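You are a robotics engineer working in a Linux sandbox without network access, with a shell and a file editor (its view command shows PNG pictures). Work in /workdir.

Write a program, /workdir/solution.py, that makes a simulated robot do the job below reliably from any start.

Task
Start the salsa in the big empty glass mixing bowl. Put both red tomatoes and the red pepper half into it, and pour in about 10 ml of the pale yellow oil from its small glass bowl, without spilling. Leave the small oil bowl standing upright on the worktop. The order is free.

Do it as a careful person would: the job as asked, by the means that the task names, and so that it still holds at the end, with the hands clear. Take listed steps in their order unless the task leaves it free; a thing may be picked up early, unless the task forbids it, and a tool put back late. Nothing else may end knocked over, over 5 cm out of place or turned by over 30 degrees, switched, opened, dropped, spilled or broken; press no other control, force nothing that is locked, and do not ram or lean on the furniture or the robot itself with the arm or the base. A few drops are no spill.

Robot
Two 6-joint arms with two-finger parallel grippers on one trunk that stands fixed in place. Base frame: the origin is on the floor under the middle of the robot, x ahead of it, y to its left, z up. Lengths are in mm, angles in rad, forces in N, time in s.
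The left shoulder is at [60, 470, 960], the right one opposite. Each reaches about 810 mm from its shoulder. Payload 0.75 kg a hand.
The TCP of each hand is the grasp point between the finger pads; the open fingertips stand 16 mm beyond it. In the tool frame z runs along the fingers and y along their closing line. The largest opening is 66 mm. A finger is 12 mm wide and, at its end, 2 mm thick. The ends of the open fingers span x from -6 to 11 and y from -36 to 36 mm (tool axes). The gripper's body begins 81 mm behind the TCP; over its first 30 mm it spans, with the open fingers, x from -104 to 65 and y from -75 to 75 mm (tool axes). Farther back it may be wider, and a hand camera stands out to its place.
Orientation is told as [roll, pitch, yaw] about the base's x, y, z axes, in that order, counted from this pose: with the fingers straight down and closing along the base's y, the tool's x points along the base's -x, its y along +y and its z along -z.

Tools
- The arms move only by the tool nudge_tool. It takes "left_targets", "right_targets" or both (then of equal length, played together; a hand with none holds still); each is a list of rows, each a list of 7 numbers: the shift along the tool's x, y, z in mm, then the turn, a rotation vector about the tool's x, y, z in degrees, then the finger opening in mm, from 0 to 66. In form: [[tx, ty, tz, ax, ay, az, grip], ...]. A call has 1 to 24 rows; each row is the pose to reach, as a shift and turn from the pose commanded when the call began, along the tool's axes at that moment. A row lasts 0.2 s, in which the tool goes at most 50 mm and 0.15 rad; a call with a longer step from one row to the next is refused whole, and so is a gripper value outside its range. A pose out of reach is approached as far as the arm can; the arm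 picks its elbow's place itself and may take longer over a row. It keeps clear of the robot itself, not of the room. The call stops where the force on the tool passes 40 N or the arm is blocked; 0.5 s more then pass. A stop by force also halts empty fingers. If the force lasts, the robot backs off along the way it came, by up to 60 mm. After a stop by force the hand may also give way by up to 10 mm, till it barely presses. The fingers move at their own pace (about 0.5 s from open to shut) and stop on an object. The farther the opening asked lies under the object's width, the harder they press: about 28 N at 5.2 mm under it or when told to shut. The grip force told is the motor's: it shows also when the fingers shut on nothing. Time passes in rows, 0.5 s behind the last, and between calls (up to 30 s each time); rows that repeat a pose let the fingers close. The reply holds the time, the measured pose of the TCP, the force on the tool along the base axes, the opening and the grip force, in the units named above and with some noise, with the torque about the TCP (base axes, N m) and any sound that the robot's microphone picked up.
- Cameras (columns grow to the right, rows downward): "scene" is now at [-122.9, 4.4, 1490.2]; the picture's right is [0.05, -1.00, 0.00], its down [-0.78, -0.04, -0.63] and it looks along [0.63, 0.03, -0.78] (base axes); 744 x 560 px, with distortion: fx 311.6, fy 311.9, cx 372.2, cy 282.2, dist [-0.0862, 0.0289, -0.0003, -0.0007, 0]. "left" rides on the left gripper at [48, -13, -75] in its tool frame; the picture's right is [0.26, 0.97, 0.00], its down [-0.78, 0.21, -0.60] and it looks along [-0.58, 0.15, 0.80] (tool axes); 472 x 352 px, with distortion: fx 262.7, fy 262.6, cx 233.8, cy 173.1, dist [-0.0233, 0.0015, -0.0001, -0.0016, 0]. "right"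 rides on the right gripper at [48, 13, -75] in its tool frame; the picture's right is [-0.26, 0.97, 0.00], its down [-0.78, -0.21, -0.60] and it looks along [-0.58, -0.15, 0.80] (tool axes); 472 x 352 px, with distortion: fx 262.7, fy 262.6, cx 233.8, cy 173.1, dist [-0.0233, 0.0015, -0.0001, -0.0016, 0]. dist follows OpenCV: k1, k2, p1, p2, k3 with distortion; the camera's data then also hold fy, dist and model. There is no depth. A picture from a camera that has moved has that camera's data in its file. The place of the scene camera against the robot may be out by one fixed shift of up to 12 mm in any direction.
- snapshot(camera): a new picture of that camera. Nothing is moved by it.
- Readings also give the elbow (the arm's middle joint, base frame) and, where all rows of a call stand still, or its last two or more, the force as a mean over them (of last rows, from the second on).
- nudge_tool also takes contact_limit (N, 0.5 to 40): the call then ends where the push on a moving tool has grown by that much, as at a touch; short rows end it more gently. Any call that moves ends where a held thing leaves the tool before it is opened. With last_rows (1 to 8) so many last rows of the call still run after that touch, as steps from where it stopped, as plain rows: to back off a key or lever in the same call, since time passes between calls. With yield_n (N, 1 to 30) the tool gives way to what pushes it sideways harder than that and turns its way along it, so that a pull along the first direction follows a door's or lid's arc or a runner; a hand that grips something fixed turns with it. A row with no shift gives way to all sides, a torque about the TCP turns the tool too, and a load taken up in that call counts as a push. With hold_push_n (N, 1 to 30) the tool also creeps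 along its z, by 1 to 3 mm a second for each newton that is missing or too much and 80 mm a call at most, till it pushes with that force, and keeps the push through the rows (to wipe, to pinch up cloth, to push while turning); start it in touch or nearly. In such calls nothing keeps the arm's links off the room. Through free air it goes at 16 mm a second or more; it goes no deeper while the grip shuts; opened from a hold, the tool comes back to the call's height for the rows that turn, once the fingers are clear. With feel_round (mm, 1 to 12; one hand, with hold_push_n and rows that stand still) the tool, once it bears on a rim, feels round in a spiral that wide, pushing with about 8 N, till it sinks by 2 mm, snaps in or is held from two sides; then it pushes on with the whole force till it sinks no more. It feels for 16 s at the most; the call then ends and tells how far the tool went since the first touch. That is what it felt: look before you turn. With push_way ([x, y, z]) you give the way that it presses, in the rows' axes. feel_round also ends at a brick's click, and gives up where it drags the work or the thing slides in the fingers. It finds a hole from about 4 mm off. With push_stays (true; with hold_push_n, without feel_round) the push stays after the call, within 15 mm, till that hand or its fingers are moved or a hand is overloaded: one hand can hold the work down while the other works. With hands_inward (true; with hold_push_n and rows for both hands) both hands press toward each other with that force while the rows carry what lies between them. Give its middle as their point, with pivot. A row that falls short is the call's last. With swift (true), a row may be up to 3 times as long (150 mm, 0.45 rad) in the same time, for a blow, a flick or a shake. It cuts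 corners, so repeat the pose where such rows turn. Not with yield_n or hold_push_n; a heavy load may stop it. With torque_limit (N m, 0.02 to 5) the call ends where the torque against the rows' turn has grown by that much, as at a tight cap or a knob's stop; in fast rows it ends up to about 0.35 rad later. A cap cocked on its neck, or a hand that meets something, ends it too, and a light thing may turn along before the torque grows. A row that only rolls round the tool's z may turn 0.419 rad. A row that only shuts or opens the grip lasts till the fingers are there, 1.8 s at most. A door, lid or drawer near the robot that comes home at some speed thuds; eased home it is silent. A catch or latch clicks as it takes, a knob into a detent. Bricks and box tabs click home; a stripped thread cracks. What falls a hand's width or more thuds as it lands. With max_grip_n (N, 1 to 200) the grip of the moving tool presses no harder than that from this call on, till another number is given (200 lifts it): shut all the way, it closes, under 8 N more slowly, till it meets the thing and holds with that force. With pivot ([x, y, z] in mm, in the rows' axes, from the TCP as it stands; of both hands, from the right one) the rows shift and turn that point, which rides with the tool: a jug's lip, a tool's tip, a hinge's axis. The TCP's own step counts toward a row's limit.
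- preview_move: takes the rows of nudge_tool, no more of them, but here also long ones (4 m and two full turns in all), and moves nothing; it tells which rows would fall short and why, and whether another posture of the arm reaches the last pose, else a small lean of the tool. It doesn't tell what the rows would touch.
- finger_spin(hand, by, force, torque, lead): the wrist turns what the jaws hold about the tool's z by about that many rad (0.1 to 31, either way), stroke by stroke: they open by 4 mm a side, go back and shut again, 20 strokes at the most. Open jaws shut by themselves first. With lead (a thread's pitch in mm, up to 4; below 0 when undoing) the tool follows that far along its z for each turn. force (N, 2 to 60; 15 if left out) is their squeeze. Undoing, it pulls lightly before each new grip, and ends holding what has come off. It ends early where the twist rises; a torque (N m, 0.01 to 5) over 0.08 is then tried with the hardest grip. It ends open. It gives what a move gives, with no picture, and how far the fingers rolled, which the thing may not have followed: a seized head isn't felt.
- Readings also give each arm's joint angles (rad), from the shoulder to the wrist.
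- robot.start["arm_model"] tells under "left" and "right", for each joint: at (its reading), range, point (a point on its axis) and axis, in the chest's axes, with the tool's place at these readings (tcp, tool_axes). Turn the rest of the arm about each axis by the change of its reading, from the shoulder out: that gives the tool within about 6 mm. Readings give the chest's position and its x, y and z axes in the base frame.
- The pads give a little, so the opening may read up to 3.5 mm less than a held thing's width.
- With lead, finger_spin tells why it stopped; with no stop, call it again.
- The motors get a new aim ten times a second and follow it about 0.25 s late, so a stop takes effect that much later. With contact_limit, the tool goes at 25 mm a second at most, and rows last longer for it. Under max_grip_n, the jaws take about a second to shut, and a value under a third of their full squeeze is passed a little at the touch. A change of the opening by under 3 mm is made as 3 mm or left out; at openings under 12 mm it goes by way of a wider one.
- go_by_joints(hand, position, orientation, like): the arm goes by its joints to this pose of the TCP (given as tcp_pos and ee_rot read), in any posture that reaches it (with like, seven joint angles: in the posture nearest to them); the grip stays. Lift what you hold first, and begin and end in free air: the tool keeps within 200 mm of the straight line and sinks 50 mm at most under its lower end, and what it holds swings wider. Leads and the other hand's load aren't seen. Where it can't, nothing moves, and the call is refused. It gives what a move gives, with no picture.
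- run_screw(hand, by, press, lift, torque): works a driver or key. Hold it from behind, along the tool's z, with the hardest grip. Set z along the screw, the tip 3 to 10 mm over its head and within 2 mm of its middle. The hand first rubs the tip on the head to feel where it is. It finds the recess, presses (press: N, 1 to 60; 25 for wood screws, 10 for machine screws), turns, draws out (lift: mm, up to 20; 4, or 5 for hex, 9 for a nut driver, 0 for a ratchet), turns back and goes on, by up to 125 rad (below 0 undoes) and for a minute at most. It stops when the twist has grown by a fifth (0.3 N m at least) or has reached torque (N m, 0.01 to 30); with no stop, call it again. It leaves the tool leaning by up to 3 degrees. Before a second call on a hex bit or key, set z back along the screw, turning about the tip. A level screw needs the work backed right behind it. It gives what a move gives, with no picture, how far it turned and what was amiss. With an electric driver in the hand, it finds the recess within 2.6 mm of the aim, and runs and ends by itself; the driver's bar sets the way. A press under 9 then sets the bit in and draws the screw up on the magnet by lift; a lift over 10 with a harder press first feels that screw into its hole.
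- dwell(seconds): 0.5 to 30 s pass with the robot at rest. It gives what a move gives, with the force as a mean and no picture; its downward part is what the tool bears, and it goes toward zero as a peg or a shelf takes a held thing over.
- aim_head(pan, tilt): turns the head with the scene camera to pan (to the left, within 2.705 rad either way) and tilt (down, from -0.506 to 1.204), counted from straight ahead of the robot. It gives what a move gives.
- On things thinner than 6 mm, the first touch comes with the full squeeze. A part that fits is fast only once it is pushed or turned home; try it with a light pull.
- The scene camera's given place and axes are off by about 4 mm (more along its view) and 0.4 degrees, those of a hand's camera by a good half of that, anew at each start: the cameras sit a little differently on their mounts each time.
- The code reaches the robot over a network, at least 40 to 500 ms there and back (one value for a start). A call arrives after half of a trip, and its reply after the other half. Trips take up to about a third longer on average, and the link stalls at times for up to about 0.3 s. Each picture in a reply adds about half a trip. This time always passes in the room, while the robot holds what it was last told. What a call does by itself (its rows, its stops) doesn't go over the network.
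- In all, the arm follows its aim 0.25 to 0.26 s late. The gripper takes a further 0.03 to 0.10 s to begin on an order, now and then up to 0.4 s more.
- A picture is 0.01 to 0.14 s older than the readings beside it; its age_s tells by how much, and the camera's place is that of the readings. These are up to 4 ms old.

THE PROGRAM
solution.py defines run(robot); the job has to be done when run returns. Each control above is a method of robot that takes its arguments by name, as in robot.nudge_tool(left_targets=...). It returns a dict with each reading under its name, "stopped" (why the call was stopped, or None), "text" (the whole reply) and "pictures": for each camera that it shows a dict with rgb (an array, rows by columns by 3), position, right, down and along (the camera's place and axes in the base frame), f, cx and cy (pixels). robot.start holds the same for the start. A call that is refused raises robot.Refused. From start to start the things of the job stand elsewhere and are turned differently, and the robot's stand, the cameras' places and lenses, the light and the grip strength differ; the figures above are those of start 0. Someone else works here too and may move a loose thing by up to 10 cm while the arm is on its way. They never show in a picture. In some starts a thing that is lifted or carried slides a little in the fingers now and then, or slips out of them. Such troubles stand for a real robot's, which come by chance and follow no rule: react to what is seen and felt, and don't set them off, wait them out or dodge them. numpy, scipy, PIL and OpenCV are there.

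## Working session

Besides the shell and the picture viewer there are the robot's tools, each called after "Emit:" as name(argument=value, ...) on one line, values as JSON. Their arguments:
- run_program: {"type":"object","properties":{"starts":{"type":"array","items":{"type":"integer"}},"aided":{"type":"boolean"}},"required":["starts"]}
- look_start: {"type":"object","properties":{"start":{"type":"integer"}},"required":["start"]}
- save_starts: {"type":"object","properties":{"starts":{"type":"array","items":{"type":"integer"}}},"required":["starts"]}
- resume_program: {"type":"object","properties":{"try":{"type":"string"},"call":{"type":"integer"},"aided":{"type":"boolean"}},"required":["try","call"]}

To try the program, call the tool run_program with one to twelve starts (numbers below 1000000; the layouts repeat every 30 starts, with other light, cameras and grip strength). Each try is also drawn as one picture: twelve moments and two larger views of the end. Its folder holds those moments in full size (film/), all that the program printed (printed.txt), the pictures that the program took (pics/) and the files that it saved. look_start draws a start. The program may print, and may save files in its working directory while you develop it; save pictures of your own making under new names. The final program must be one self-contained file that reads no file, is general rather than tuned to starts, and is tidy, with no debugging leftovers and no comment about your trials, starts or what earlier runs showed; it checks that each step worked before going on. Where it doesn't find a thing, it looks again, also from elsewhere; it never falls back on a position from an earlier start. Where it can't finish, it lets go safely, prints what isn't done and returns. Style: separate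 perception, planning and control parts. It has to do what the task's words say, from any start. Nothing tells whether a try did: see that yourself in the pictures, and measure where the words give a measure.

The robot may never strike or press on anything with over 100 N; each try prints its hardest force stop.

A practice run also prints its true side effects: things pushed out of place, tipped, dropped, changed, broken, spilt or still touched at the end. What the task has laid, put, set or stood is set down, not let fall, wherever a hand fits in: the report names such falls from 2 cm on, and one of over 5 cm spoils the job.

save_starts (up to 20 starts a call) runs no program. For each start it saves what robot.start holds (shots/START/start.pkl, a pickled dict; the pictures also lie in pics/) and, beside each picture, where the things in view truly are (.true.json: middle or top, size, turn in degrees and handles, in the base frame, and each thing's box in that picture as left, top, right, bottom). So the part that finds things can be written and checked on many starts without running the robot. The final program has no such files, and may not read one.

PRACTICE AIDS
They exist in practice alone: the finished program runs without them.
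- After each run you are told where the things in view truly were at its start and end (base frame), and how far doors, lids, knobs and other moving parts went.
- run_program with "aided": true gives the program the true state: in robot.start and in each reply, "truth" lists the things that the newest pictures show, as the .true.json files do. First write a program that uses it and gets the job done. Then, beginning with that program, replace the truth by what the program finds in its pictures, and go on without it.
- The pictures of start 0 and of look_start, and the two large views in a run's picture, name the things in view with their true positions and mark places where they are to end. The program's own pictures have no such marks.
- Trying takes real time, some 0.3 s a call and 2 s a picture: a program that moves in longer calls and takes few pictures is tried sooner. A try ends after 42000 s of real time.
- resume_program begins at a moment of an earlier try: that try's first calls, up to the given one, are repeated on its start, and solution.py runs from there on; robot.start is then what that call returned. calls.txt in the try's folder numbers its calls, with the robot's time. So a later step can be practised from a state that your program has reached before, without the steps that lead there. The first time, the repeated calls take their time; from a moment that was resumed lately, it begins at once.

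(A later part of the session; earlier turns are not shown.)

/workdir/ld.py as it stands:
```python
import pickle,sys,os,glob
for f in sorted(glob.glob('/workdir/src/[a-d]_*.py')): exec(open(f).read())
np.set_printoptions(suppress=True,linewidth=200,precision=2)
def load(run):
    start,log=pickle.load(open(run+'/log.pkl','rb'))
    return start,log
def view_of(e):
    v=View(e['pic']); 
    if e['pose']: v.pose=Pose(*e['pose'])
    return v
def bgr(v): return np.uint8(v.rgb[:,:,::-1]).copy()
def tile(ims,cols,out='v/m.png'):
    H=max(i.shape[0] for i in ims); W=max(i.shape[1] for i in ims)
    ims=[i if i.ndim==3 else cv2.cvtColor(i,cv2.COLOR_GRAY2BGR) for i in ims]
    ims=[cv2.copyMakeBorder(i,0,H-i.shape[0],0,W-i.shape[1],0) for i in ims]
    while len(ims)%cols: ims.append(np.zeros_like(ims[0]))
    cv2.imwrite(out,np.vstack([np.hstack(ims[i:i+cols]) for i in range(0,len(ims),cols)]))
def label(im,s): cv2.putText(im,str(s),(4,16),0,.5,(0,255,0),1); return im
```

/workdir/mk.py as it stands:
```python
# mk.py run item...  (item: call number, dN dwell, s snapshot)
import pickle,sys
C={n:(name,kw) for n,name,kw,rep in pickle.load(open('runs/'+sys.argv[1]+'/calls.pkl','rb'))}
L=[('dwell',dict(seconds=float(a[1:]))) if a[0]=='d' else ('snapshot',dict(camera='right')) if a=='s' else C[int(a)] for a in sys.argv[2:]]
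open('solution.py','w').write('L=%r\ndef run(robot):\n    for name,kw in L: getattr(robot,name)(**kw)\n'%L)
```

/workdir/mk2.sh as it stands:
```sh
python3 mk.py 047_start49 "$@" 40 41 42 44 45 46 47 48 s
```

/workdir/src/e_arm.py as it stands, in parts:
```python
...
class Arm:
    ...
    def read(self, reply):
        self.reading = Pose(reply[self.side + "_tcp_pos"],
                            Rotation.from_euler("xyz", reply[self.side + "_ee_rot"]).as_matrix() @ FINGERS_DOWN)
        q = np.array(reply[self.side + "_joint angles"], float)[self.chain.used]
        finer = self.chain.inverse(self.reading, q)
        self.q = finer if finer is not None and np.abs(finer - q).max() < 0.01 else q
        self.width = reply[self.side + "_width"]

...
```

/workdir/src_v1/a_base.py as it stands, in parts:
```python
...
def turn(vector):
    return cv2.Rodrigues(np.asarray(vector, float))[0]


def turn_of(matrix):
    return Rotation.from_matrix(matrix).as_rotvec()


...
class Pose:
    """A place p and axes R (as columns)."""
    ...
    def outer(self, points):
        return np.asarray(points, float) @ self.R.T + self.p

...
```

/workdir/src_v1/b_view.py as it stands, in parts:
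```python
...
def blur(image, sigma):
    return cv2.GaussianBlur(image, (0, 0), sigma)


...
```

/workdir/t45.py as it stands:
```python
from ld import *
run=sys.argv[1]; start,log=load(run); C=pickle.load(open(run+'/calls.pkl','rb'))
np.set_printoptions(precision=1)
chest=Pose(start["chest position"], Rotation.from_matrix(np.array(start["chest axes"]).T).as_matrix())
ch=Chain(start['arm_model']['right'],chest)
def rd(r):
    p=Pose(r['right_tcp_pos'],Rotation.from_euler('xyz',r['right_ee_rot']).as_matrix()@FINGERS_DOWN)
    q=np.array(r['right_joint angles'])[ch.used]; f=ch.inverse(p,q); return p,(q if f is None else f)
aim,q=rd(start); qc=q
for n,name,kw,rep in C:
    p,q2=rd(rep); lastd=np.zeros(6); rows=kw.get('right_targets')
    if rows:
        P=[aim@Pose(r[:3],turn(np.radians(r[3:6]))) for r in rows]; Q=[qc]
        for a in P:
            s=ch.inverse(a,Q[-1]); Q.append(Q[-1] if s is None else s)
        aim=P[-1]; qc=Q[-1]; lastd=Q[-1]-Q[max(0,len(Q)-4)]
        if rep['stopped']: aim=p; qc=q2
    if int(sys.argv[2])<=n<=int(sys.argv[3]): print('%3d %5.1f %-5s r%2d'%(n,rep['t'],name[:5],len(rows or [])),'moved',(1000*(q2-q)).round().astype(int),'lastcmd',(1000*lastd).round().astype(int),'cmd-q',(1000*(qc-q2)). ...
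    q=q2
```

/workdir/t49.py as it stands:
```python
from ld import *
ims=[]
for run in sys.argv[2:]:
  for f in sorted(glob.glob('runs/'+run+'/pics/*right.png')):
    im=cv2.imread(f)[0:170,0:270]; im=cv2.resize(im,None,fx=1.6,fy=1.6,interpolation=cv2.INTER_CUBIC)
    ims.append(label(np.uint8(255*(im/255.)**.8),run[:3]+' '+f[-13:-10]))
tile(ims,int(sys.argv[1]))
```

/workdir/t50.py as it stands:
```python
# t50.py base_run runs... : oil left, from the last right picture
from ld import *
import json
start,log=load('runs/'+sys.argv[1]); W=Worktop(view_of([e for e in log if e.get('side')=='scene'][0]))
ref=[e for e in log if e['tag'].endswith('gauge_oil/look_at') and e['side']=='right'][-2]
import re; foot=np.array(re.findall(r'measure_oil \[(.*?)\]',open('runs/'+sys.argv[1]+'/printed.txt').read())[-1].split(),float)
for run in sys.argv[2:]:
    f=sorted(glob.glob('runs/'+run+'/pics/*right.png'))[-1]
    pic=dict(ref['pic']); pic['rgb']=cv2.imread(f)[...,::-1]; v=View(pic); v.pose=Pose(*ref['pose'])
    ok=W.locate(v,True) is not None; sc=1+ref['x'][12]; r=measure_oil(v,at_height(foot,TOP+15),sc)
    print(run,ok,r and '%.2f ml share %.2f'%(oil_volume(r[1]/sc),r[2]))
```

Emit:
resume_program(try="047_start49", call=34)

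```text
start 49: the program ran to its end; ended at 93 s after 12 calls; force stops 0; side effects: something was spilt; picture: runs/056_start49/film.png
truly, at the start (base frame, mm): tomato middle [487.0, 254.0, 923.0]; glass mixing bowl middle [453.0, 12.0, 949.0], turned 170.0 degrees; tomato middle [548.0, 184.0, 921.0]; red pepper half middle [465.0, -177.0, 916.0], turned 10.0 degrees; oil bowl middle [500.0, -317.0, 919.0], turned 148.0 degrees; speckled worktop top [740.0, 0.0, 900.0], turned -90.0 degrees; teaspoon middle [460.0, 700.0, 907.0], turned -82.0 degrees; pastry brush middle [540.0, 720.0, 906.0], turned -75.0 degrees; kitchen scale tare button middle [458.0, -781.0, 919.0], slid to -0.0 (shut 0.0, open 2.0); kitchen scale middle [540.0, -720.0, 909.0], turned -86.0 degrees
truly, at the end (base frame, mm): tomato middle [487.0, 254.0, 923.0]; glass mixing bowl middle [453.0, 12.0, 949.0], turned 170.0 degrees; tomato middle [548.0, 184.0, 921.0]; red pepper half middle [465.0, -177.0, 916.0], turned 10.0 degrees; oil bowl middle [500.0, -319.0, 919.0], turned 145.0 degrees; speckled worktop top [740.0, 0.0, 900.0], turned -90.0 degrees; pepper bowl middle [687.0, -158.0, 937.0], turned -90.0 degrees; stock cube middle [679.0, -94.0, 923.0], turned -90.0 degrees; paprika bowl middle [746.0, -93.0, 937.0], turned -90.0 degrees; teaspoon middle [460.0, 700.0, 907.0], turned -82.0 degrees; chopping board middle [748.0, -50.0, 909.0], turned -78.0 degrees; salt bowl middle [827.0, -123.0, 937.0], turned -90.0 degrees; kitchen scale middle [540.0, -720.0, 909.0], turned -86.0 degrees; pastry brush middle [540.0, 720.0, 906.0], turned -75.0 degrees; yellow pepper half middle [757.0, -1.0, 933.0], turned -162.0 degrees; green pepper half middle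 [817.0, -45.0, 936.0], turned -148.0 degrees
truly, parts that move: kitchen scale tare button slides from 0 (shut) to 2 (open) mm: -0 at the start, -0 to -0 on the way, -0 at the end
```

```bash
cd /workdir; sh mk2.sh 35 d20 38
```

```text
(no output)
```

Emit:
resume_program(try="047_start49", call=34)

```text
start 49: the program ran to its end; ended at 110 s after 12 calls; force stops 0; side effects: spilled 3 ml or g; something was spilt; picture: runs/057_start49/film.png
truly, at the start (base frame, mm): tomato middle [487.0, 254.0, 923.0]; glass mixing bowl middle [453.0, 12.0, 949.0], turned 170.0 degrees; tomato middle [548.0, 184.0, 921.0]; red pepper half middle [465.0, -177.0, 916.0], turned 10.0 degrees; oil bowl middle [500.0, -317.0, 919.0], turned 148.0 degrees; speckled worktop top [740.0, 0.0, 900.0], turned -90.0 degrees; teaspoon middle [460.0, 700.0, 907.0], turned -82.0 degrees; pastry brush middle [540.0, 720.0, 906.0], turned -75.0 degrees; kitchen scale tare button middle [458.0, -781.0, 919.0], slid to -0.0 (shut 0.0, open 2.0); kitchen scale middle [540.0, -720.0, 909.0], turned -86.0 degrees
truly, at the end (base frame, mm): tomato middle [487.0, 254.0, 923.0]; glass mixing bowl middle [453.0, 12.0, 949.0], turned 170.0 degrees; tomato middle [548.0, 184.0, 921.0]; red pepper half middle [465.0, -177.0, 916.0], turned 10.0 degrees; oil bowl middle [500.0, -320.0, 919.0], turned 143.0 degrees; speckled worktop top [740.0, 0.0, 900.0], turned -90.0 degrees; pepper bowl middle [687.0, -158.0, 937.0], turned -90.0 degrees; stock cube middle [679.0, -94.0, 923.0], turned -90.0 degrees; paprika bowl middle [746.0, -93.0, 937.0], turned -90.0 degrees; teaspoon middle [460.0, 700.0, 907.0], turned -82.0 degrees; chopping board middle [748.0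, -50.0, 909.0], turned -78.0 degrees; salt bowl middle [827.0, -123.0, 937.0], turned -90.0 degrees; kitchen scale middle [540.0, -720.0, 909.0], turned -86.0 degrees; pastry brush middle [540.0, 720.0, 906.0], turned -75.0 degrees; yellow pepper half middle [757.0, -1.0, 933.0], turned -162.0 degrees; green pepper half middle [817.0, -45.0, 936.0], turned -148.0 degrees
truly, parts that move: kitchen scale tare button slides from 0 (shut) to 2 (open) mm: -0 at the start, -0 to -0 on the way, -0 at the end
```

```bash
cd /workdir; python3 t50.py 047_start49 05{4,5,6,7}_start49
```

```text
054_start49 True 9.90 ml share 0.76
055_start49 True 8.74 ml share 0.79
056_start49 True 8.39 ml share 0.90
057_start49 True 8.43 ml share 0.87
```

```bash
cd /workdir; ls runs/054_start49/pics | tail -5; python3 - <<'EOF'
exec(open('ld.py').read())
start,log=load('runs/047_start49')
ref=[e for e in log if e['tag'].endswith('gauge_oil/look_at') and e['side']=='right']
ims=[label(bgr(view_of(e))[:200,130:350].copy(),'orig') for e in (ref[0],ref[-2])]
for r in ('054','055','056','057'):
    ims.append(label(cv2.imread(sorted(glob.glob('runs/%s_start49/pics/*right.png'%r))[-1])[:200,130:350].copy(),r))
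tile([cv2.resize(i,None,fx=1.8,fy=1.8) for i in ims],3)
EOF
python3 t50.py 047_start49 047_start49
```

```text
043_right.json
043_right.png
059_right.json
059_right.png
047_start49 True 16.26 ml share 0.98
```

View /workdir/v/m.png

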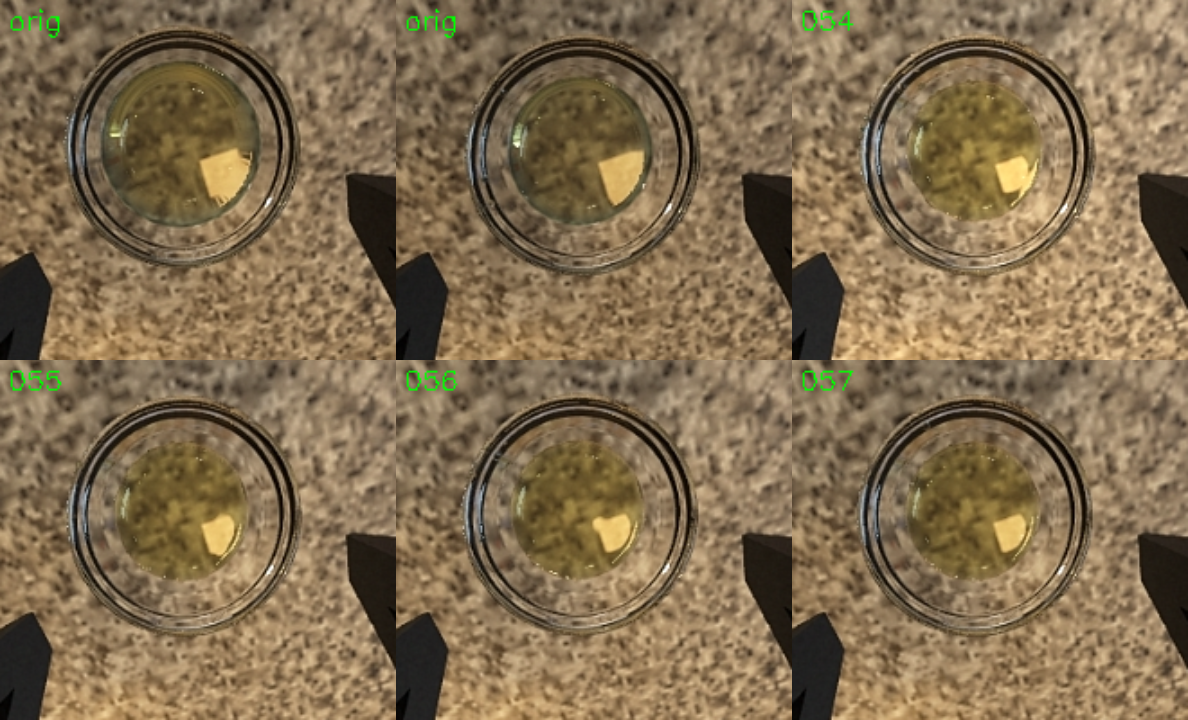

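```bash
cd /workdir; ls runs/055_start49/film runs/055_start49/pics; python3 - <<'EOF'
exec(open('ld.py').read())
ims=[]
ref=cv2.imread(sorted(glob.glob('runs/047_start49/film/*'))[2]).astype(float)
for r in ('047','054','055','057'):
    a=cv2.imread(sorted(glob.glob('runs/%s_start49/film/*'%r))[-1]).astype(float); print(a.shape)
    d=blur(np.log(a+8)-np.log(ref+8),1.0)
    H,W=a.shape[:2]; sl=np.s_[int(H*.45):int(H*.72),int(W*.38):int(W*.80)]
    ims+= [label(cv2.resize(np.uint8(a[sl]),(660,320),interpolation=cv2.INTER_CUBIC),r),cv2.resize(np.uint8(np.clip(128+500*d[sl],0,255)),(660,320),interpolation=cv2.INTER_CUBIC)]
tile(ims,2)
EOF
```

```text
runs/055_start49/film:
00_53s.png
01_59s.png
02_59s.png
03_65s.png
04_65s.png
05_74s.png
06_74s.png
07_80s.png
08_80s.png
09_88s.png
10_88s.png
11_91s.png

runs/055_start49/pics:
043_right.json
043_right.png
060_right.json
060_right.png
(400, 640, 3)
(400, 640, 3)
(400, 640, 3)
(400, 640, 3)
```

View /workdir/v/m.png

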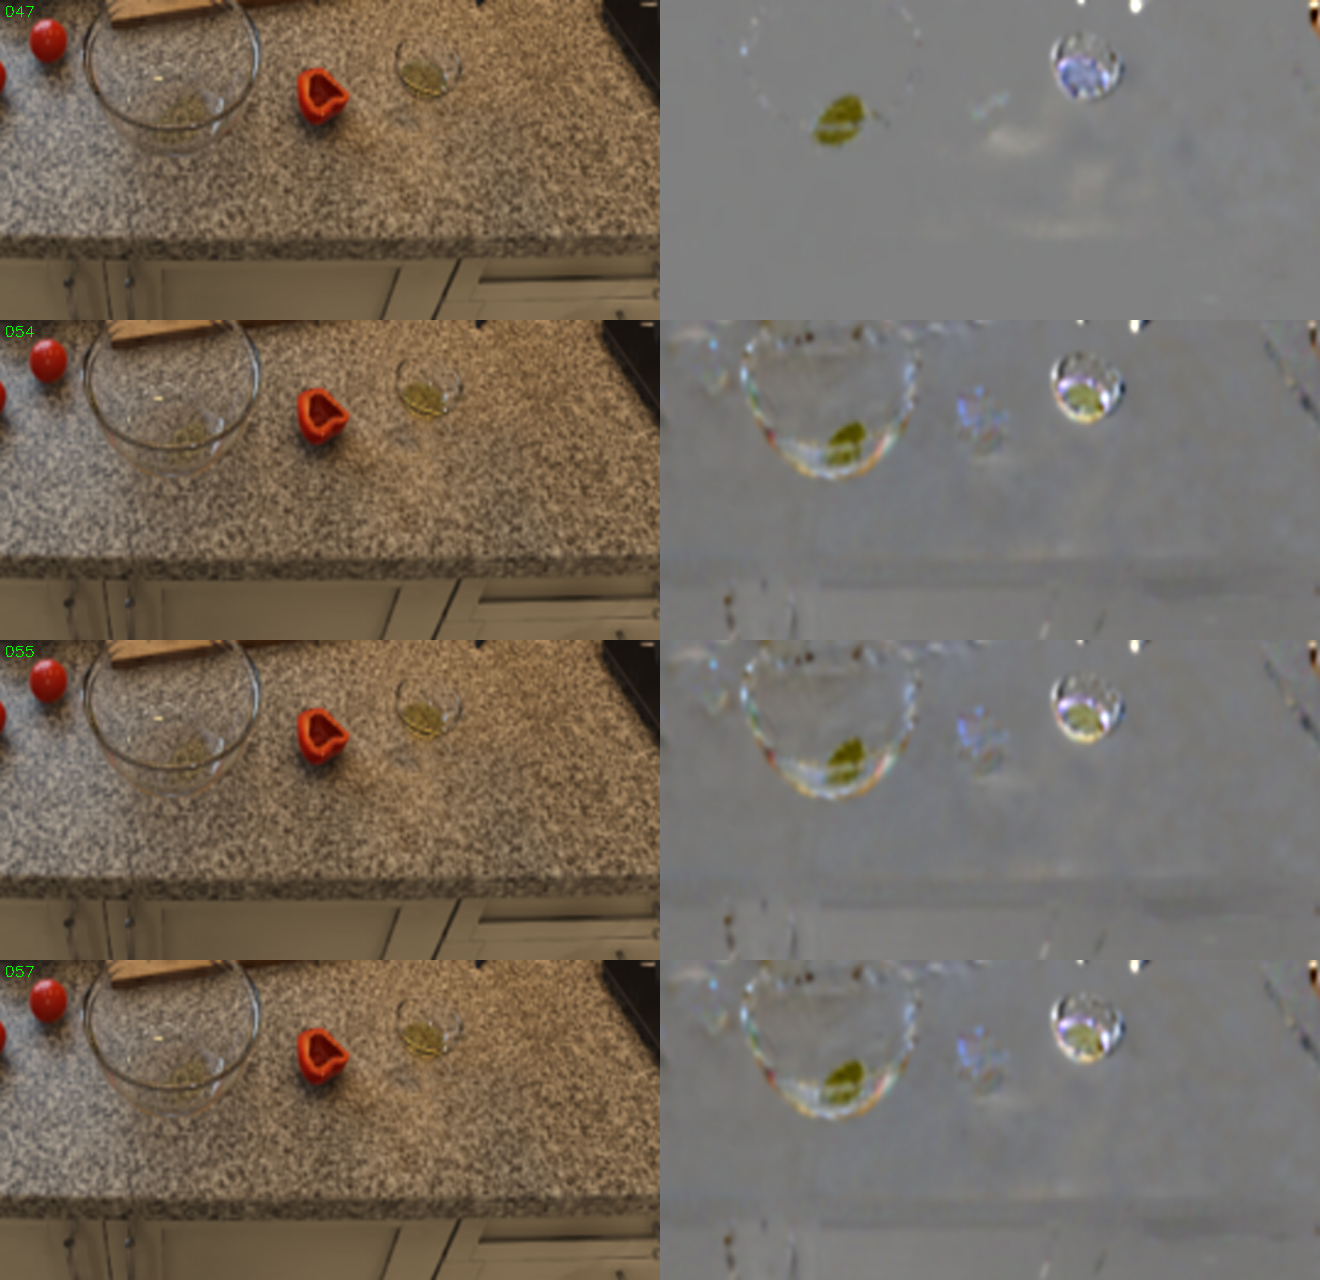

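```bash
cd /workdir; python3 mk.py 047_start49 35 d0.8 38 s 40 s 41 s 42 s 44 s 45 s 46 s 47 48 s
```

```text
(no output)
```

Emit:
resume_program(try="047_start49", call=34)

```text
start 49: the program ran to its end; ended at 94 s after 19 calls; force stops 0; side effects: something was spilt; picture: runs/058_start49/film.png
truly, at the start (base frame, mm): tomato middle [487.0, 254.0, 923.0]; glass mixing bowl middle [453.0, 12.0, 949.0], turned 170.0 degrees; tomato middle [548.0, 184.0, 921.0]; red pepper half middle [465.0, -177.0, 916.0], turned 10.0 degrees; oil bowl middle [500.0, -317.0, 919.0], turned 148.0 degrees; speckled worktop top [740.0, 0.0, 900.0], turned -90.0 degrees; teaspoon middle [460.0, 700.0, 907.0], turned -82.0 degrees; pastry brush middle [540.0, 720.0, 906.0], turned -75.0 degrees; kitchen scale tare button middle [458.0, -781.0, 919.0], slid to -0.0 (shut 0.0, open 2.0); kitchen scale middle [540.0, -720.0, 909.0], turned -86.0 degrees
truly, at the end (base frame, mm): tomato middle [487.0, 254.0, 923.0]; glass mixing bowl middle [453.0, 12.0, 949.0], turned 170.0 degrees; tomato middle [548.0, 184.0, 921.0]; red pepper half middle [465.0, -177.0, 916.0], turned 10.0 degrees; oil bowl middle [500.0, -320.0, 919.0], turned 142.0 degrees; speckled worktop top [740.0, 0.0, 900.0], turned -90.0 degrees; pepper bowl middle [687.0, -158.0, 937.0], turned -90.0 degrees; stock cube middle [679.0, -94.0, 923.0], turned -90.0 degrees; paprika bowl middle [746.0, -93.0, 937.0], turned -90.0 degrees; teaspoon middle [460.0, 700.0, 907.0], turned -82.0 degrees; chopping board middle [748.0, -50.0, 909.0], turned -78.0 degrees; salt bowl middle [827.0, -123.0, 937.0], turned -90.0 degrees; kitchen scale middle [540.0, -720.0, 909.0], turned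 -86.0 degrees; pastry brush middle [540.0, 720.0, 906.0], turned -75.0 degrees; yellow pepper half middle [757.0, -1.0, 933.0], turned -162.0 degrees; green pepper half middle [817.0, -45.0, 936.0], turned -148.0 degrees
truly, parts that move: kitchen scale tare button slides from 0 (shut) to 2 (open) mm: -0 at the start, -0 to -0 on the way, -0 at the end
```

```bash
cd /workdir; sed -i 's/\[0:170,0:270\]/[0:210,20:320]/; s/1\.6/1.45/g' t49.py; python3 t49.py 3 058_start49;  python3 t50.py 047_start49 058_start49
```

```text
058_start49 True 8.63 ml share 0.78
```

View /workdir/v/m.png

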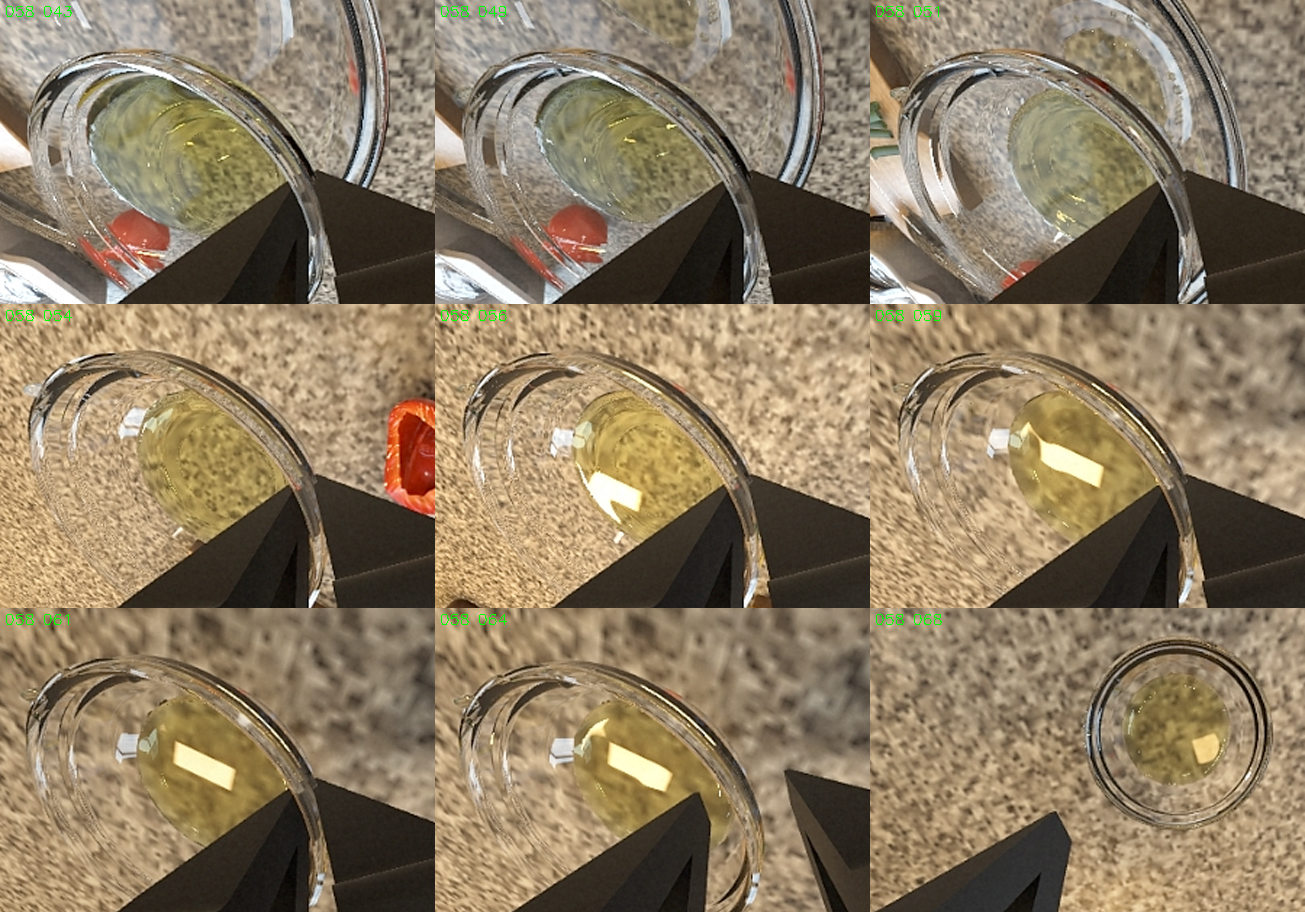

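```bash
cd /workdir; python3 - <<'EOF'
exec(open('ld.py').read())
start,log=load('runs/047_start49')
ims=[label(bgr(view_of(e))[30:200,30:270].copy(),'orig '+e['tag'][-9:]) for e in log if e['side' if 'side' in e else 'tag']=='right' and (e['tag'].endswith('put_down') or e['tag'] in('peek lifted','peek taken'))]
for n in ('056','059','061'): ims.append(label(cv2.imread('runs/058_start49/pics/%s_right.png'%n)[30:200,30:270].copy(),n))
tile([cv2.resize(i,None,fx=1.85,fy=1.85,interpolation=cv2.INTER_CUBIC) for i in ims],3)
EOF
```

```text
(no output)
```

View /workdir/v/m.png

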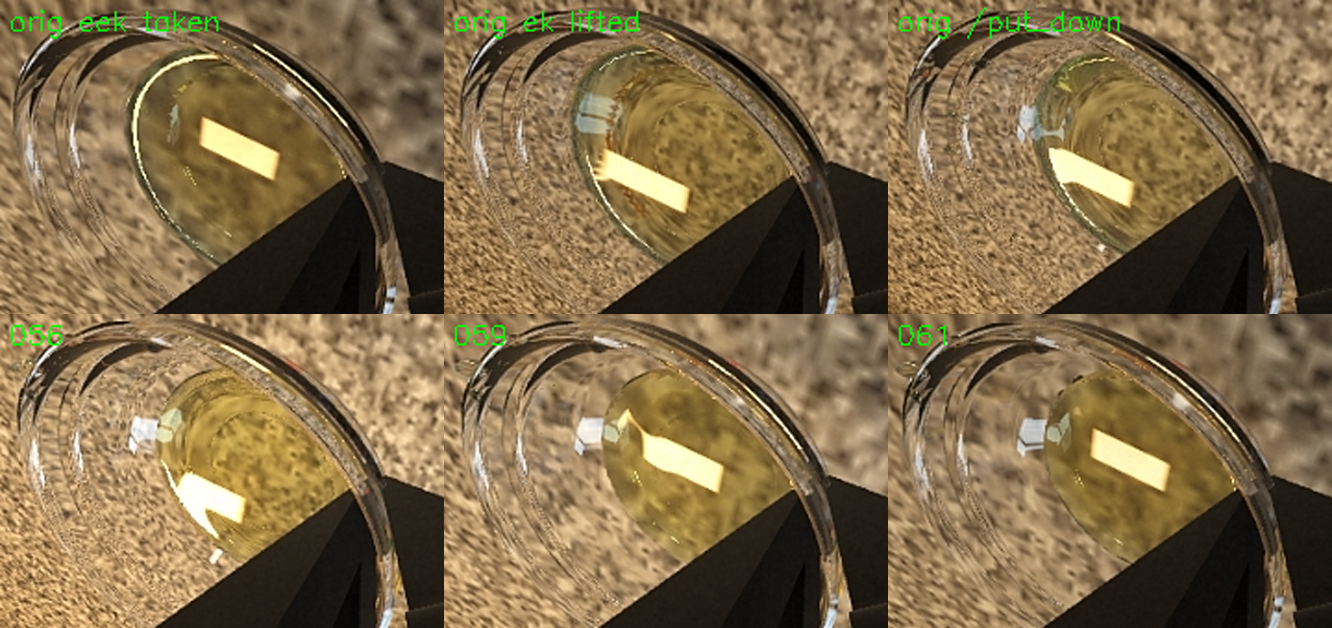

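```bash
cd /workdir; ls runs/047_start46 runs/037_start0; ls runs | tr '\n' ' '; grep -il spil runs/*/*.txt | head; python3 t45.py runs/047_start46 18 48 | cut -c1-175; grep -n "PEEK\|POURED\|measure_oil" runs/047_start46/printed.txt
```

```text
runs/037_start0:
calls.pkl
calls.txt
film
film.png
log.pkl
pics
printed.txt
solution.py

runs/047_start46:
calls.pkl
calls.txt
film
film.png
log.pkl
pics
printed.txt
solution.py
003_start4 004_start1 004_start4 005_start12 006_start0 007_start0 008_start0 009_start8 010_start0 011_start0 012_start0 013_start0 014_start0 015_start8 016_start0 016_start3 016_start8 017_start8 018_start8 019_start8 020_start8 021_start8 022_start8 023_start8 024_start22 024_start3 024_start8 026_start0 026_start22 027_start22 028_start22 029_start22 030_start22 031_start22 032_start22 033_start22 034_start22 035_start22 036_start22 037_start0 037_start14 037_start22 037_start27 037_start3 037_start8 038_start22 039_start0 040_start0 041_start0 042_start0 042_start22 042_start3 042_start30 042_start33 042_start35 042_start37 042_start41 042_start46 042_start49 043_start0 044_start0 045_start0 046_start0 047_start0 047_start22 047_start37 047_start41 047_start46 047_start49 048_start49 049_start49 050_start49 051_start49 052_start49 053_start49 054_start49 055_start49 056_start49 057_start49 058_start49  18  27.0 nudge r 2 moved [-2 -1  4  7  2  0] lastcmd [ -2 -30   1  10   7   0] cmd-q [ -1. -20.  -1. -10.   7.   5.] dz -1.1 cmd-p [ 0.3 -2.4  8.4]
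 19  28.1 nudge r 2 moved [-1 -1 -5 -7  1  0] lastcmd [  0  -3 -15 -10  -1   0] cmd-q [ -1. -22. -10. -12.   6.   5.] dz 2.3 cmd-p [ 3.3 -1.4 12.1]
 21  30.2 nudge r 3 moved [ 0 -2  1 -2  0  1] lastcmd [ 2 27 13  3 -3 -3] cmd-q [ 1.  7.  2. -7.  3.  1.] dz 0.7 cmd-p [-0.7 -1.4 -2.7]
 23  32.8 nudge r 7 moved [ -1 -13 -19  12  36 -18] lastcmd [ 2 27 13 -2 -3  3] cmd-q [  2.   3.   2. -12.   2.   7.] dz 10.1 cmd-p [ 0.1 -1.7 -0.7]
 24  36.3 nudge r13 moved [  -2  -74 -272   19  321  -99] lastcmd [-2 29 13 -2 -2  1] cmd-q [  5.   9.  -2. -13.   5.   3.] dz 108.4 cmd-p [ 0.7 -0.1 -1.7]
 26  42.2 nudge r24 moved [ 607  484 -729  -13  184 -260] lastcmd [ 19  47 -80   0  26 -28] cmd-q [ 0.  2. -1. -1. -3. -2.] dz -1.0 cmd-p [ 0.5  0.8 -0.6]
 27  43.4 nudge r 2 moved [ 0 -1  7  0 -2  1] lastcmd [-4 -1 14  1 -3  2] cmd-q [-3.  2.  7. -0. -5. -1.] dz -1.5 cmd-p [ 1.5 -0.8 -2.8]
 30  49.0 nudge r16 moved [ -67 -123  226  175 -349   41] lastcmd [ 2 26  0 -1  2 -3] cmd-q [-1. -9.  4. -3. -5. -1.] dz -8.3 cmd-p [ 0.3 -0.9  3.5]
 31  51.0 nudge r 6 moved [ -2 -12   6   1  -1  -1] lastcmd [ 2 29  0 -2  3  2] cmd-q [ 1. -4. -2. -3. -6. -2.] dz 4.5 cmd-p [0.6 0.9 3. ]
 32  52.6 nudge r 4 moved [ 0 -1 -5  0 -5 -1] lastcmd [-2 29 12 -2  4  3] cmd-q [ 1. -3.  3. -3. -3. -2.] dz 2.3 cmd-p [-0.  -0.4  0.8]
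 35  58.6 nudge r21 moved [-107 -263  426  298 -492 -110] lastcmd [ 2 29  0 -2  3  3] cmd-q [-2.  2. -3.  1.  3. -3.] dz 15.6 cmd-p [ 0.7 -0.3 -0.3]
 36  63.9 dwell r 0 moved [-1  0  2  2  1 -3] lastcmd [0 0 0 0 0 0] cmd-q [-1.  2. -5. -1.  3. -1.] dz -0.9 cmd-p [0.9 0.1 0.6]
 38  68.9 nudge r19 moved [ 108  259 -431 -301  494  112] lastcmd [-2 -2 10  4 -2 -3] cmd-q [-1.  4.  2.  1.  0. -3.] dz -11.7 cmd-p [ 0.2 -0.1 -3. ]
 40  72.7 nudge r13 moved [  65  151 -236 -175  356  -46] lastcmd [-3 -3 10  3 -2  3] cmd-q [ 0. -2.  2. -2.  1.  0.] dz -3.8 cmd-p [-0.  -0.7  0.7]
 41  78.3 nudge r24 moved [-605 -494  726   18 -188  258] lastcmd [-37  -5   6   0  -1   1] cmd-q [  3. -22.  -1. -10.   4.   6.] dz 6.5 cmd-p [-2.1 -1.9  9.3]
 42  79.5 nudge r 2 moved [ 0  0  3  0  1 -1] lastcmd [ 3 28  2 -4  2 -3] cmd-q [  6.   6.  -2. -14.   5.   4.] dz -0.8 cmd-p [ 0.6 -0.2 -0.8]
 44  84.1 nudge r14 moved [   4   65  273  -29 -319  114] lastcmd [-1  0  3  1  2 -4] cmd-q [  3.  10.   1. -12.   2.   1.] dz -104.7 cmd-p [ 0.2 -0.9 -3. ]
 45  85.8 nudge r 4 moved [ 0  8  1  0 -1 -3] lastcmd [-1 -1  3  2  2 -4] cmd-q [  4.   5.   0. -14.   3.   4.] dz -3.5 cmd-p [ 0.3 -1.1 -0.9]
 46  88.4 nudge r 9 moved [  2  14  20  -9 -35  16] lastcmd [-1 -1  3  3  2 -4] cmd-q [  2.   4.   3. -13.   2.   1.] dz -10.6 cmd-p [-0.4 -1.9 -1.8]
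 47  89.9 nudge r 3 moved [ 0  0  1  0 -1 -1] lastcmd [0 0 0 0 0 0] cmd-q [  2.   5.   2. -12.   4.   3.] dz -0.2 cmd-p [-0.3 -1.9 -1.6]
 48  92.9 nudge r11 moved [  34  -78 -234   23  311  -70] lastcmd [  0  -4 -37   1  39 -13] cmd-q [  6. -20. -12.  -8.   6.   0.] dz 98.7 cmd-p [-0.4  0.6 11.7]
8:   measure_oil [ 437.23 -421.77] 28.42 ml share 0.99
12:   measure_oil [ 437.48 -421.5 ] 27.94 ml share 1.00
17:   measure_oil [ 436.48 -421.2 ] 28.80 ml share 0.67
20:   measure_oil [ 436.51 -421.1 ] 28.48 ml share 0.50
22:PEEK taken 3.4
25:PEEK lifted 3.4
33:PEEK 17 3.4
35:PEEK full 3.4
37:PEEK back 3.4
48:   measure_oil [ 439.02 -422.52] 21.41 ml share 0.93
52:   measure_oil [ 438.91 -422.38] 21.65 ml share 0.88
57:   measure_oil [ 438.62 -422.46] 21.61 ml share 0.68
60:   measure_oil [ 438.68 -422.56] 21.82 ml share 0.51
62:PEEK taken 3.1
65:PEEK lifted 3.1
73:PEEK 17 3.1
75:PEEK full 3.1
77:PEEK back 3.1
88:   measure_oil [ 438.85 -421.89] 15.43 ml share 0.88
92:   measure_oil [ 438.76 -421.8 ] 15.43 ml share 0.82
93:POURED 13.282039378645733 [np.float64(28.7), np.float64(21.4), np.float64(15.4)]
```

```bash
cd /workdir; python3 - <<'EOF'
exec(open('ld.py').read())
start,log=load('runs/047_start46')
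R=[e for e in log if e.get('side')=='right' and e['n']>6]
ims=[]
for e in R:
    if 'gauge' in e['tag']: 
        if e['n'] in (50,89): ims.append(label(bgr(view_of(e))[0:170,120:360].copy(),str(e['n'])))
    elif e['tag'] in('peek full','peek back','peek 17','peek lifted') or e['tag'].endswith('put_down'): ims.append(label(bgr(view_of(e))[20:190,20:260].copy(),'%d %s'%(e['n'],e['tag'][-8:])))
tile([np.uint8(255*(cv2.resize(i,None,fx=1.85,fy=1.85,interpolation=cv2.INTER_CUBIC)/255.)**.75) for i in ims],3)
EOF
```

```text
(no output)
```

View /workdir/v/m.png

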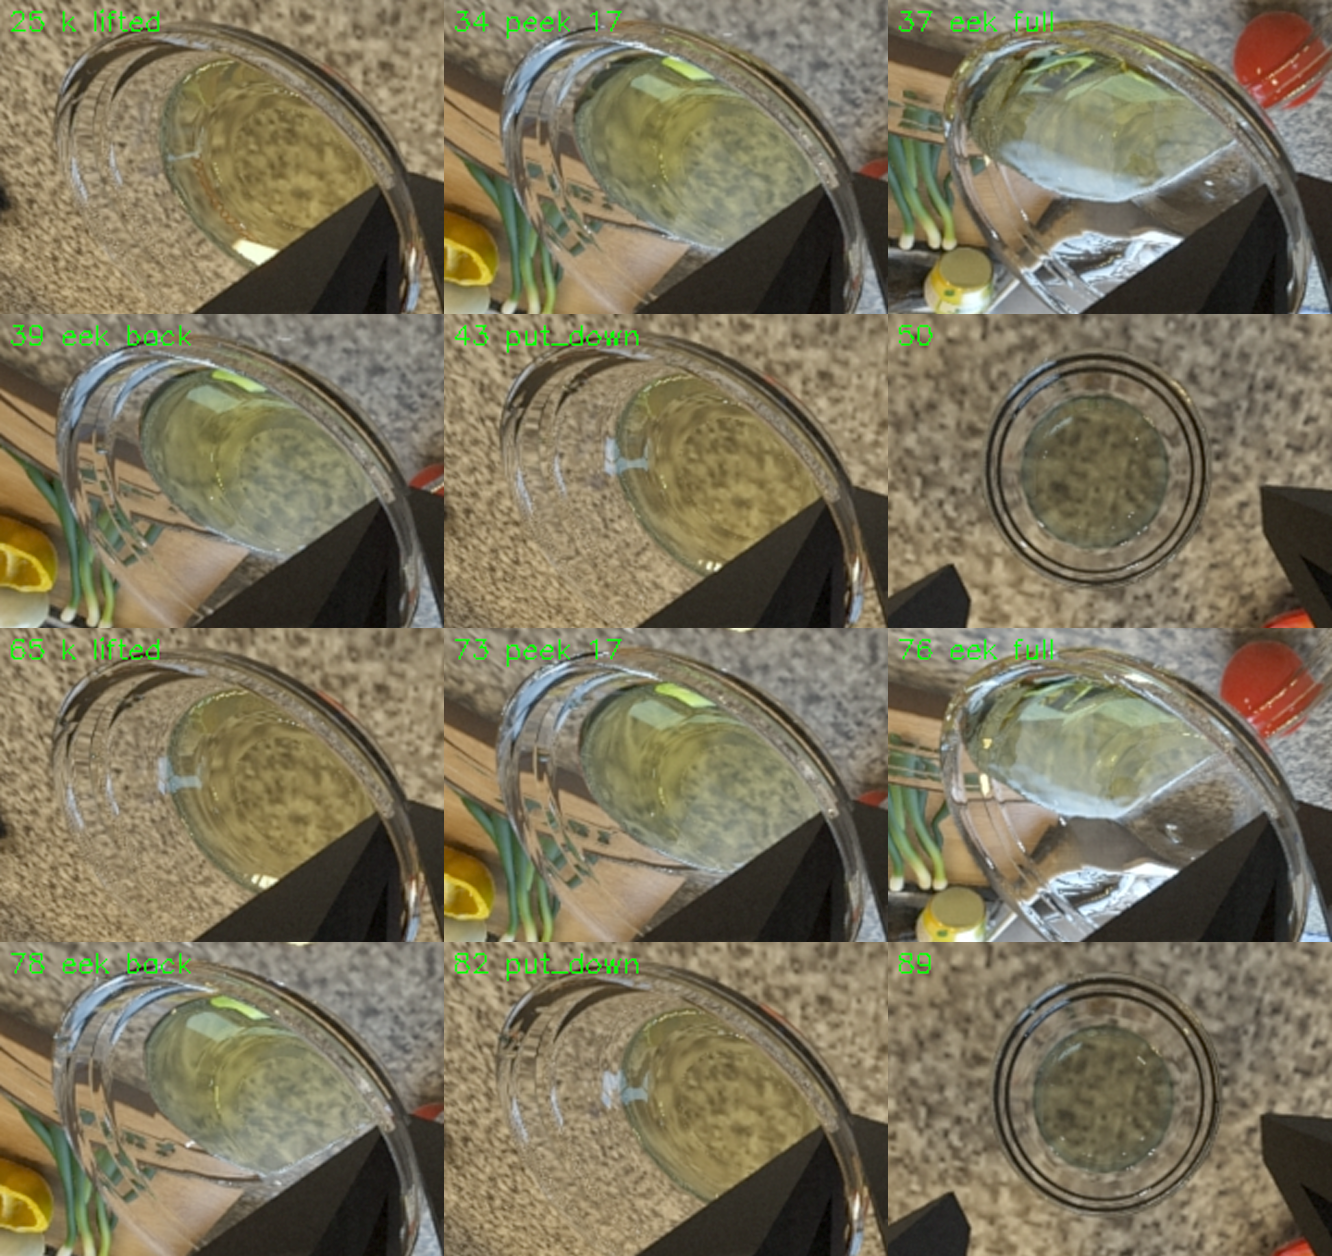

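```bash
cd /workdir; cat > t51.py <<'EOF'
from ld import *
np.set_printoptions(precision=1)
for run in sys.argv[1:]:
    start,log=load(run); C=pickle.load(open(run+'/calls.pkl','rb'))
    pours=[e for e in log if e['tag']=='pour']
    def rd(r): return Pose(r['right_tcp_pos'],Rotation.from_euler('xyz',r['right_ee_rot']).as_matrix()@FINGERS_DOWN)
    k=0
    for a,b in zip(C,C[1:]):
        if b[1]=='dwell' and b[2]['seconds']>3:
            sp=Pose(*pours[k]['spout']); F=turn(UP*pours[k]['direction']); k+=1
            A,B=rd(a[3])@sp,rd(b[3])@sp; pt=[22,0,14]
            n=A.R[:,2]; wall=A.R@[-np.sin(.97),0,np.cos(.97)]; d=B.outer(pt)-A.outer(pt)
            print('%-17s'%run[5:],b[0],'dt %.1f'%(b[3]['t']-a[3]['t']),'move fwd/side/up',d@F,'turn mrad',1000*turn_of(B.R@A.R.T)@F,'into floor %.1f wall %.1f'%(d@n,d@wall),'tilt %.1f'%np.degrees(pours[k-1]['tilt']))
EOF
python3 t51.py runs/047_start* runs/042_start{0,22,37,41,46,3,30,33,35}
```

```text
047_start0        37 dt 5.1 move fwd/side/up [ 0.3 -0.5 -1.6] turn mrad [-2.4 -1.  -2.9] into floor -1.0 wall -1.6 tilt 40.9
047_start22       35 dt 5.1 move fwd/side/up [ 0.4 -0.  -1.4] turn mrad [-3.1 -2.1 -2. ] into floor -0.7 wall -1.5 tilt 41.7
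047_start37       44 dt 5.1 move fwd/side/up [ 0.3 -0.1 -1.3] turn mrad [-3.   0.1  0.7] into floor -0.8 wall -1.3 tilt 40.5
047_start41       31 dt 5.2 move fwd/side/up [ 0.5  0.  -1.4] turn mrad [-2.2 -1.3 -0.8] into floor -0.8 wall -1.5 tilt 40.9
047_start46       36 dt 5.3 move fwd/side/up [ 0.4 -0.2 -1. ] turn mrad [-2.2 -1.4  1.1] into floor -0.5 wall -1.0 tilt 40.5
047_start46       75 dt 5.2 move fwd/side/up [ 0.6 -0.  -1. ] turn mrad [-0.3 -3.1 -0.6] into floor -0.4 wall -1.1 tilt 42.7
047_start49       36 dt 5.2 move fwd/side/up [ 0.  -0.5 -1.9] turn mrad [-3.8 -0.6  0.3] into floor -1.5 wall -1.8 tilt 41.2
042_start0        41 dt 8.6 move fwd/side/up [ 0.7 -0.5  0.6] turn mrad [ 0.8  1.8 -2. ] into floor 0.9 wall 0.4 tilt 41.0
042_start22       37 dt 8.6 move fwd/side/up [ 1.1 -0.4  1.1] turn mrad [ 1.1  2.8 -2. ] into floor 1.6 wall 0.9 tilt 41.9
042_start37       44 dt 8.6 move fwd/side/up [ 1.  -0.6  1.2] turn mrad [ 2.9 -0.1 -3.7] into floor 1.6 wall 0.9 tilt 40.5
042_start41       39 dt 8.7 move fwd/side/up [ 0.6 -0.7  1. ] turn mrad [ 2.2  1.2 -3.2] into floor 1.1 wall 0.8 tilt 41.2
042_start46       39 dt 8.8 move fwd/side/up [ 1.  -0.1  0.9] turn mrad [ 2.8  3.3 -1.1] into floor 1.3 wall 0.5 tilt 40.6
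042_start3        40 dt 8.7 move fwd/side/up [ 0.7 -0.8  0.9] turn mrad [-0.1  6.1  3.4] into floor 1.1 wall 0.7 tilt 40.7
042_start30       38 dt 8.7 move fwd/side/up [ 0.5 -0.9  0.7] turn mrad [ 0.7 -0.3 -2.6] into floor 0.9 wall 0.5 tilt 41.0
042_start33       40 dt 8.7 move fwd/side/up [ 0.7 -0.3  1.8] turn mrad [ 2.8  2.4 -0.9] into floor 1.9 wall 1.5 tilt 39.3
042_start35       37 dt 8.8 move fwd/side/up [ 1.  -0.3  0.9] turn mrad [ 0.7  1.9 -2. ] into floor 1.3 wall 0.6 tilt 40.8
```

```bash
cd /workdir; python3 - <<'EOF'
exec(open('ld.py').read())
F=[cv2.imread('runs/053_start49/pics/%03d_right.png'%n).astype(np.float32)[20:160,25:235] for n in (47,49,51,54,56)]
ims=[]
for k,f in enumerate(F):
    t=np.log(f[...,::-1]+8)@np.float32([.2,.8,-1]); t=blur(t,.6)
    ims+=[cv2.resize(np.uint8(255*np.clip(f/230,0,1)**.8),None,fx=2.1,fy=2.1,interpolation=cv2.INTER_CUBIC),
          cv2.resize(np.uint8(np.clip(t*220,0,255)),None,fx=2.1,fy=2.1,interpolation=cv2.INTER_CUBIC),
          cv2.resize(np.uint8(np.clip(128+3*blur(f-F[max(k-1,0)],.6),0,255)),None,fx=2.1,fy=2.1,interpolation=cv2.INTER_CUBIC)]
tile(ims[3:],3)
EOF
```

```text
(no output)
```

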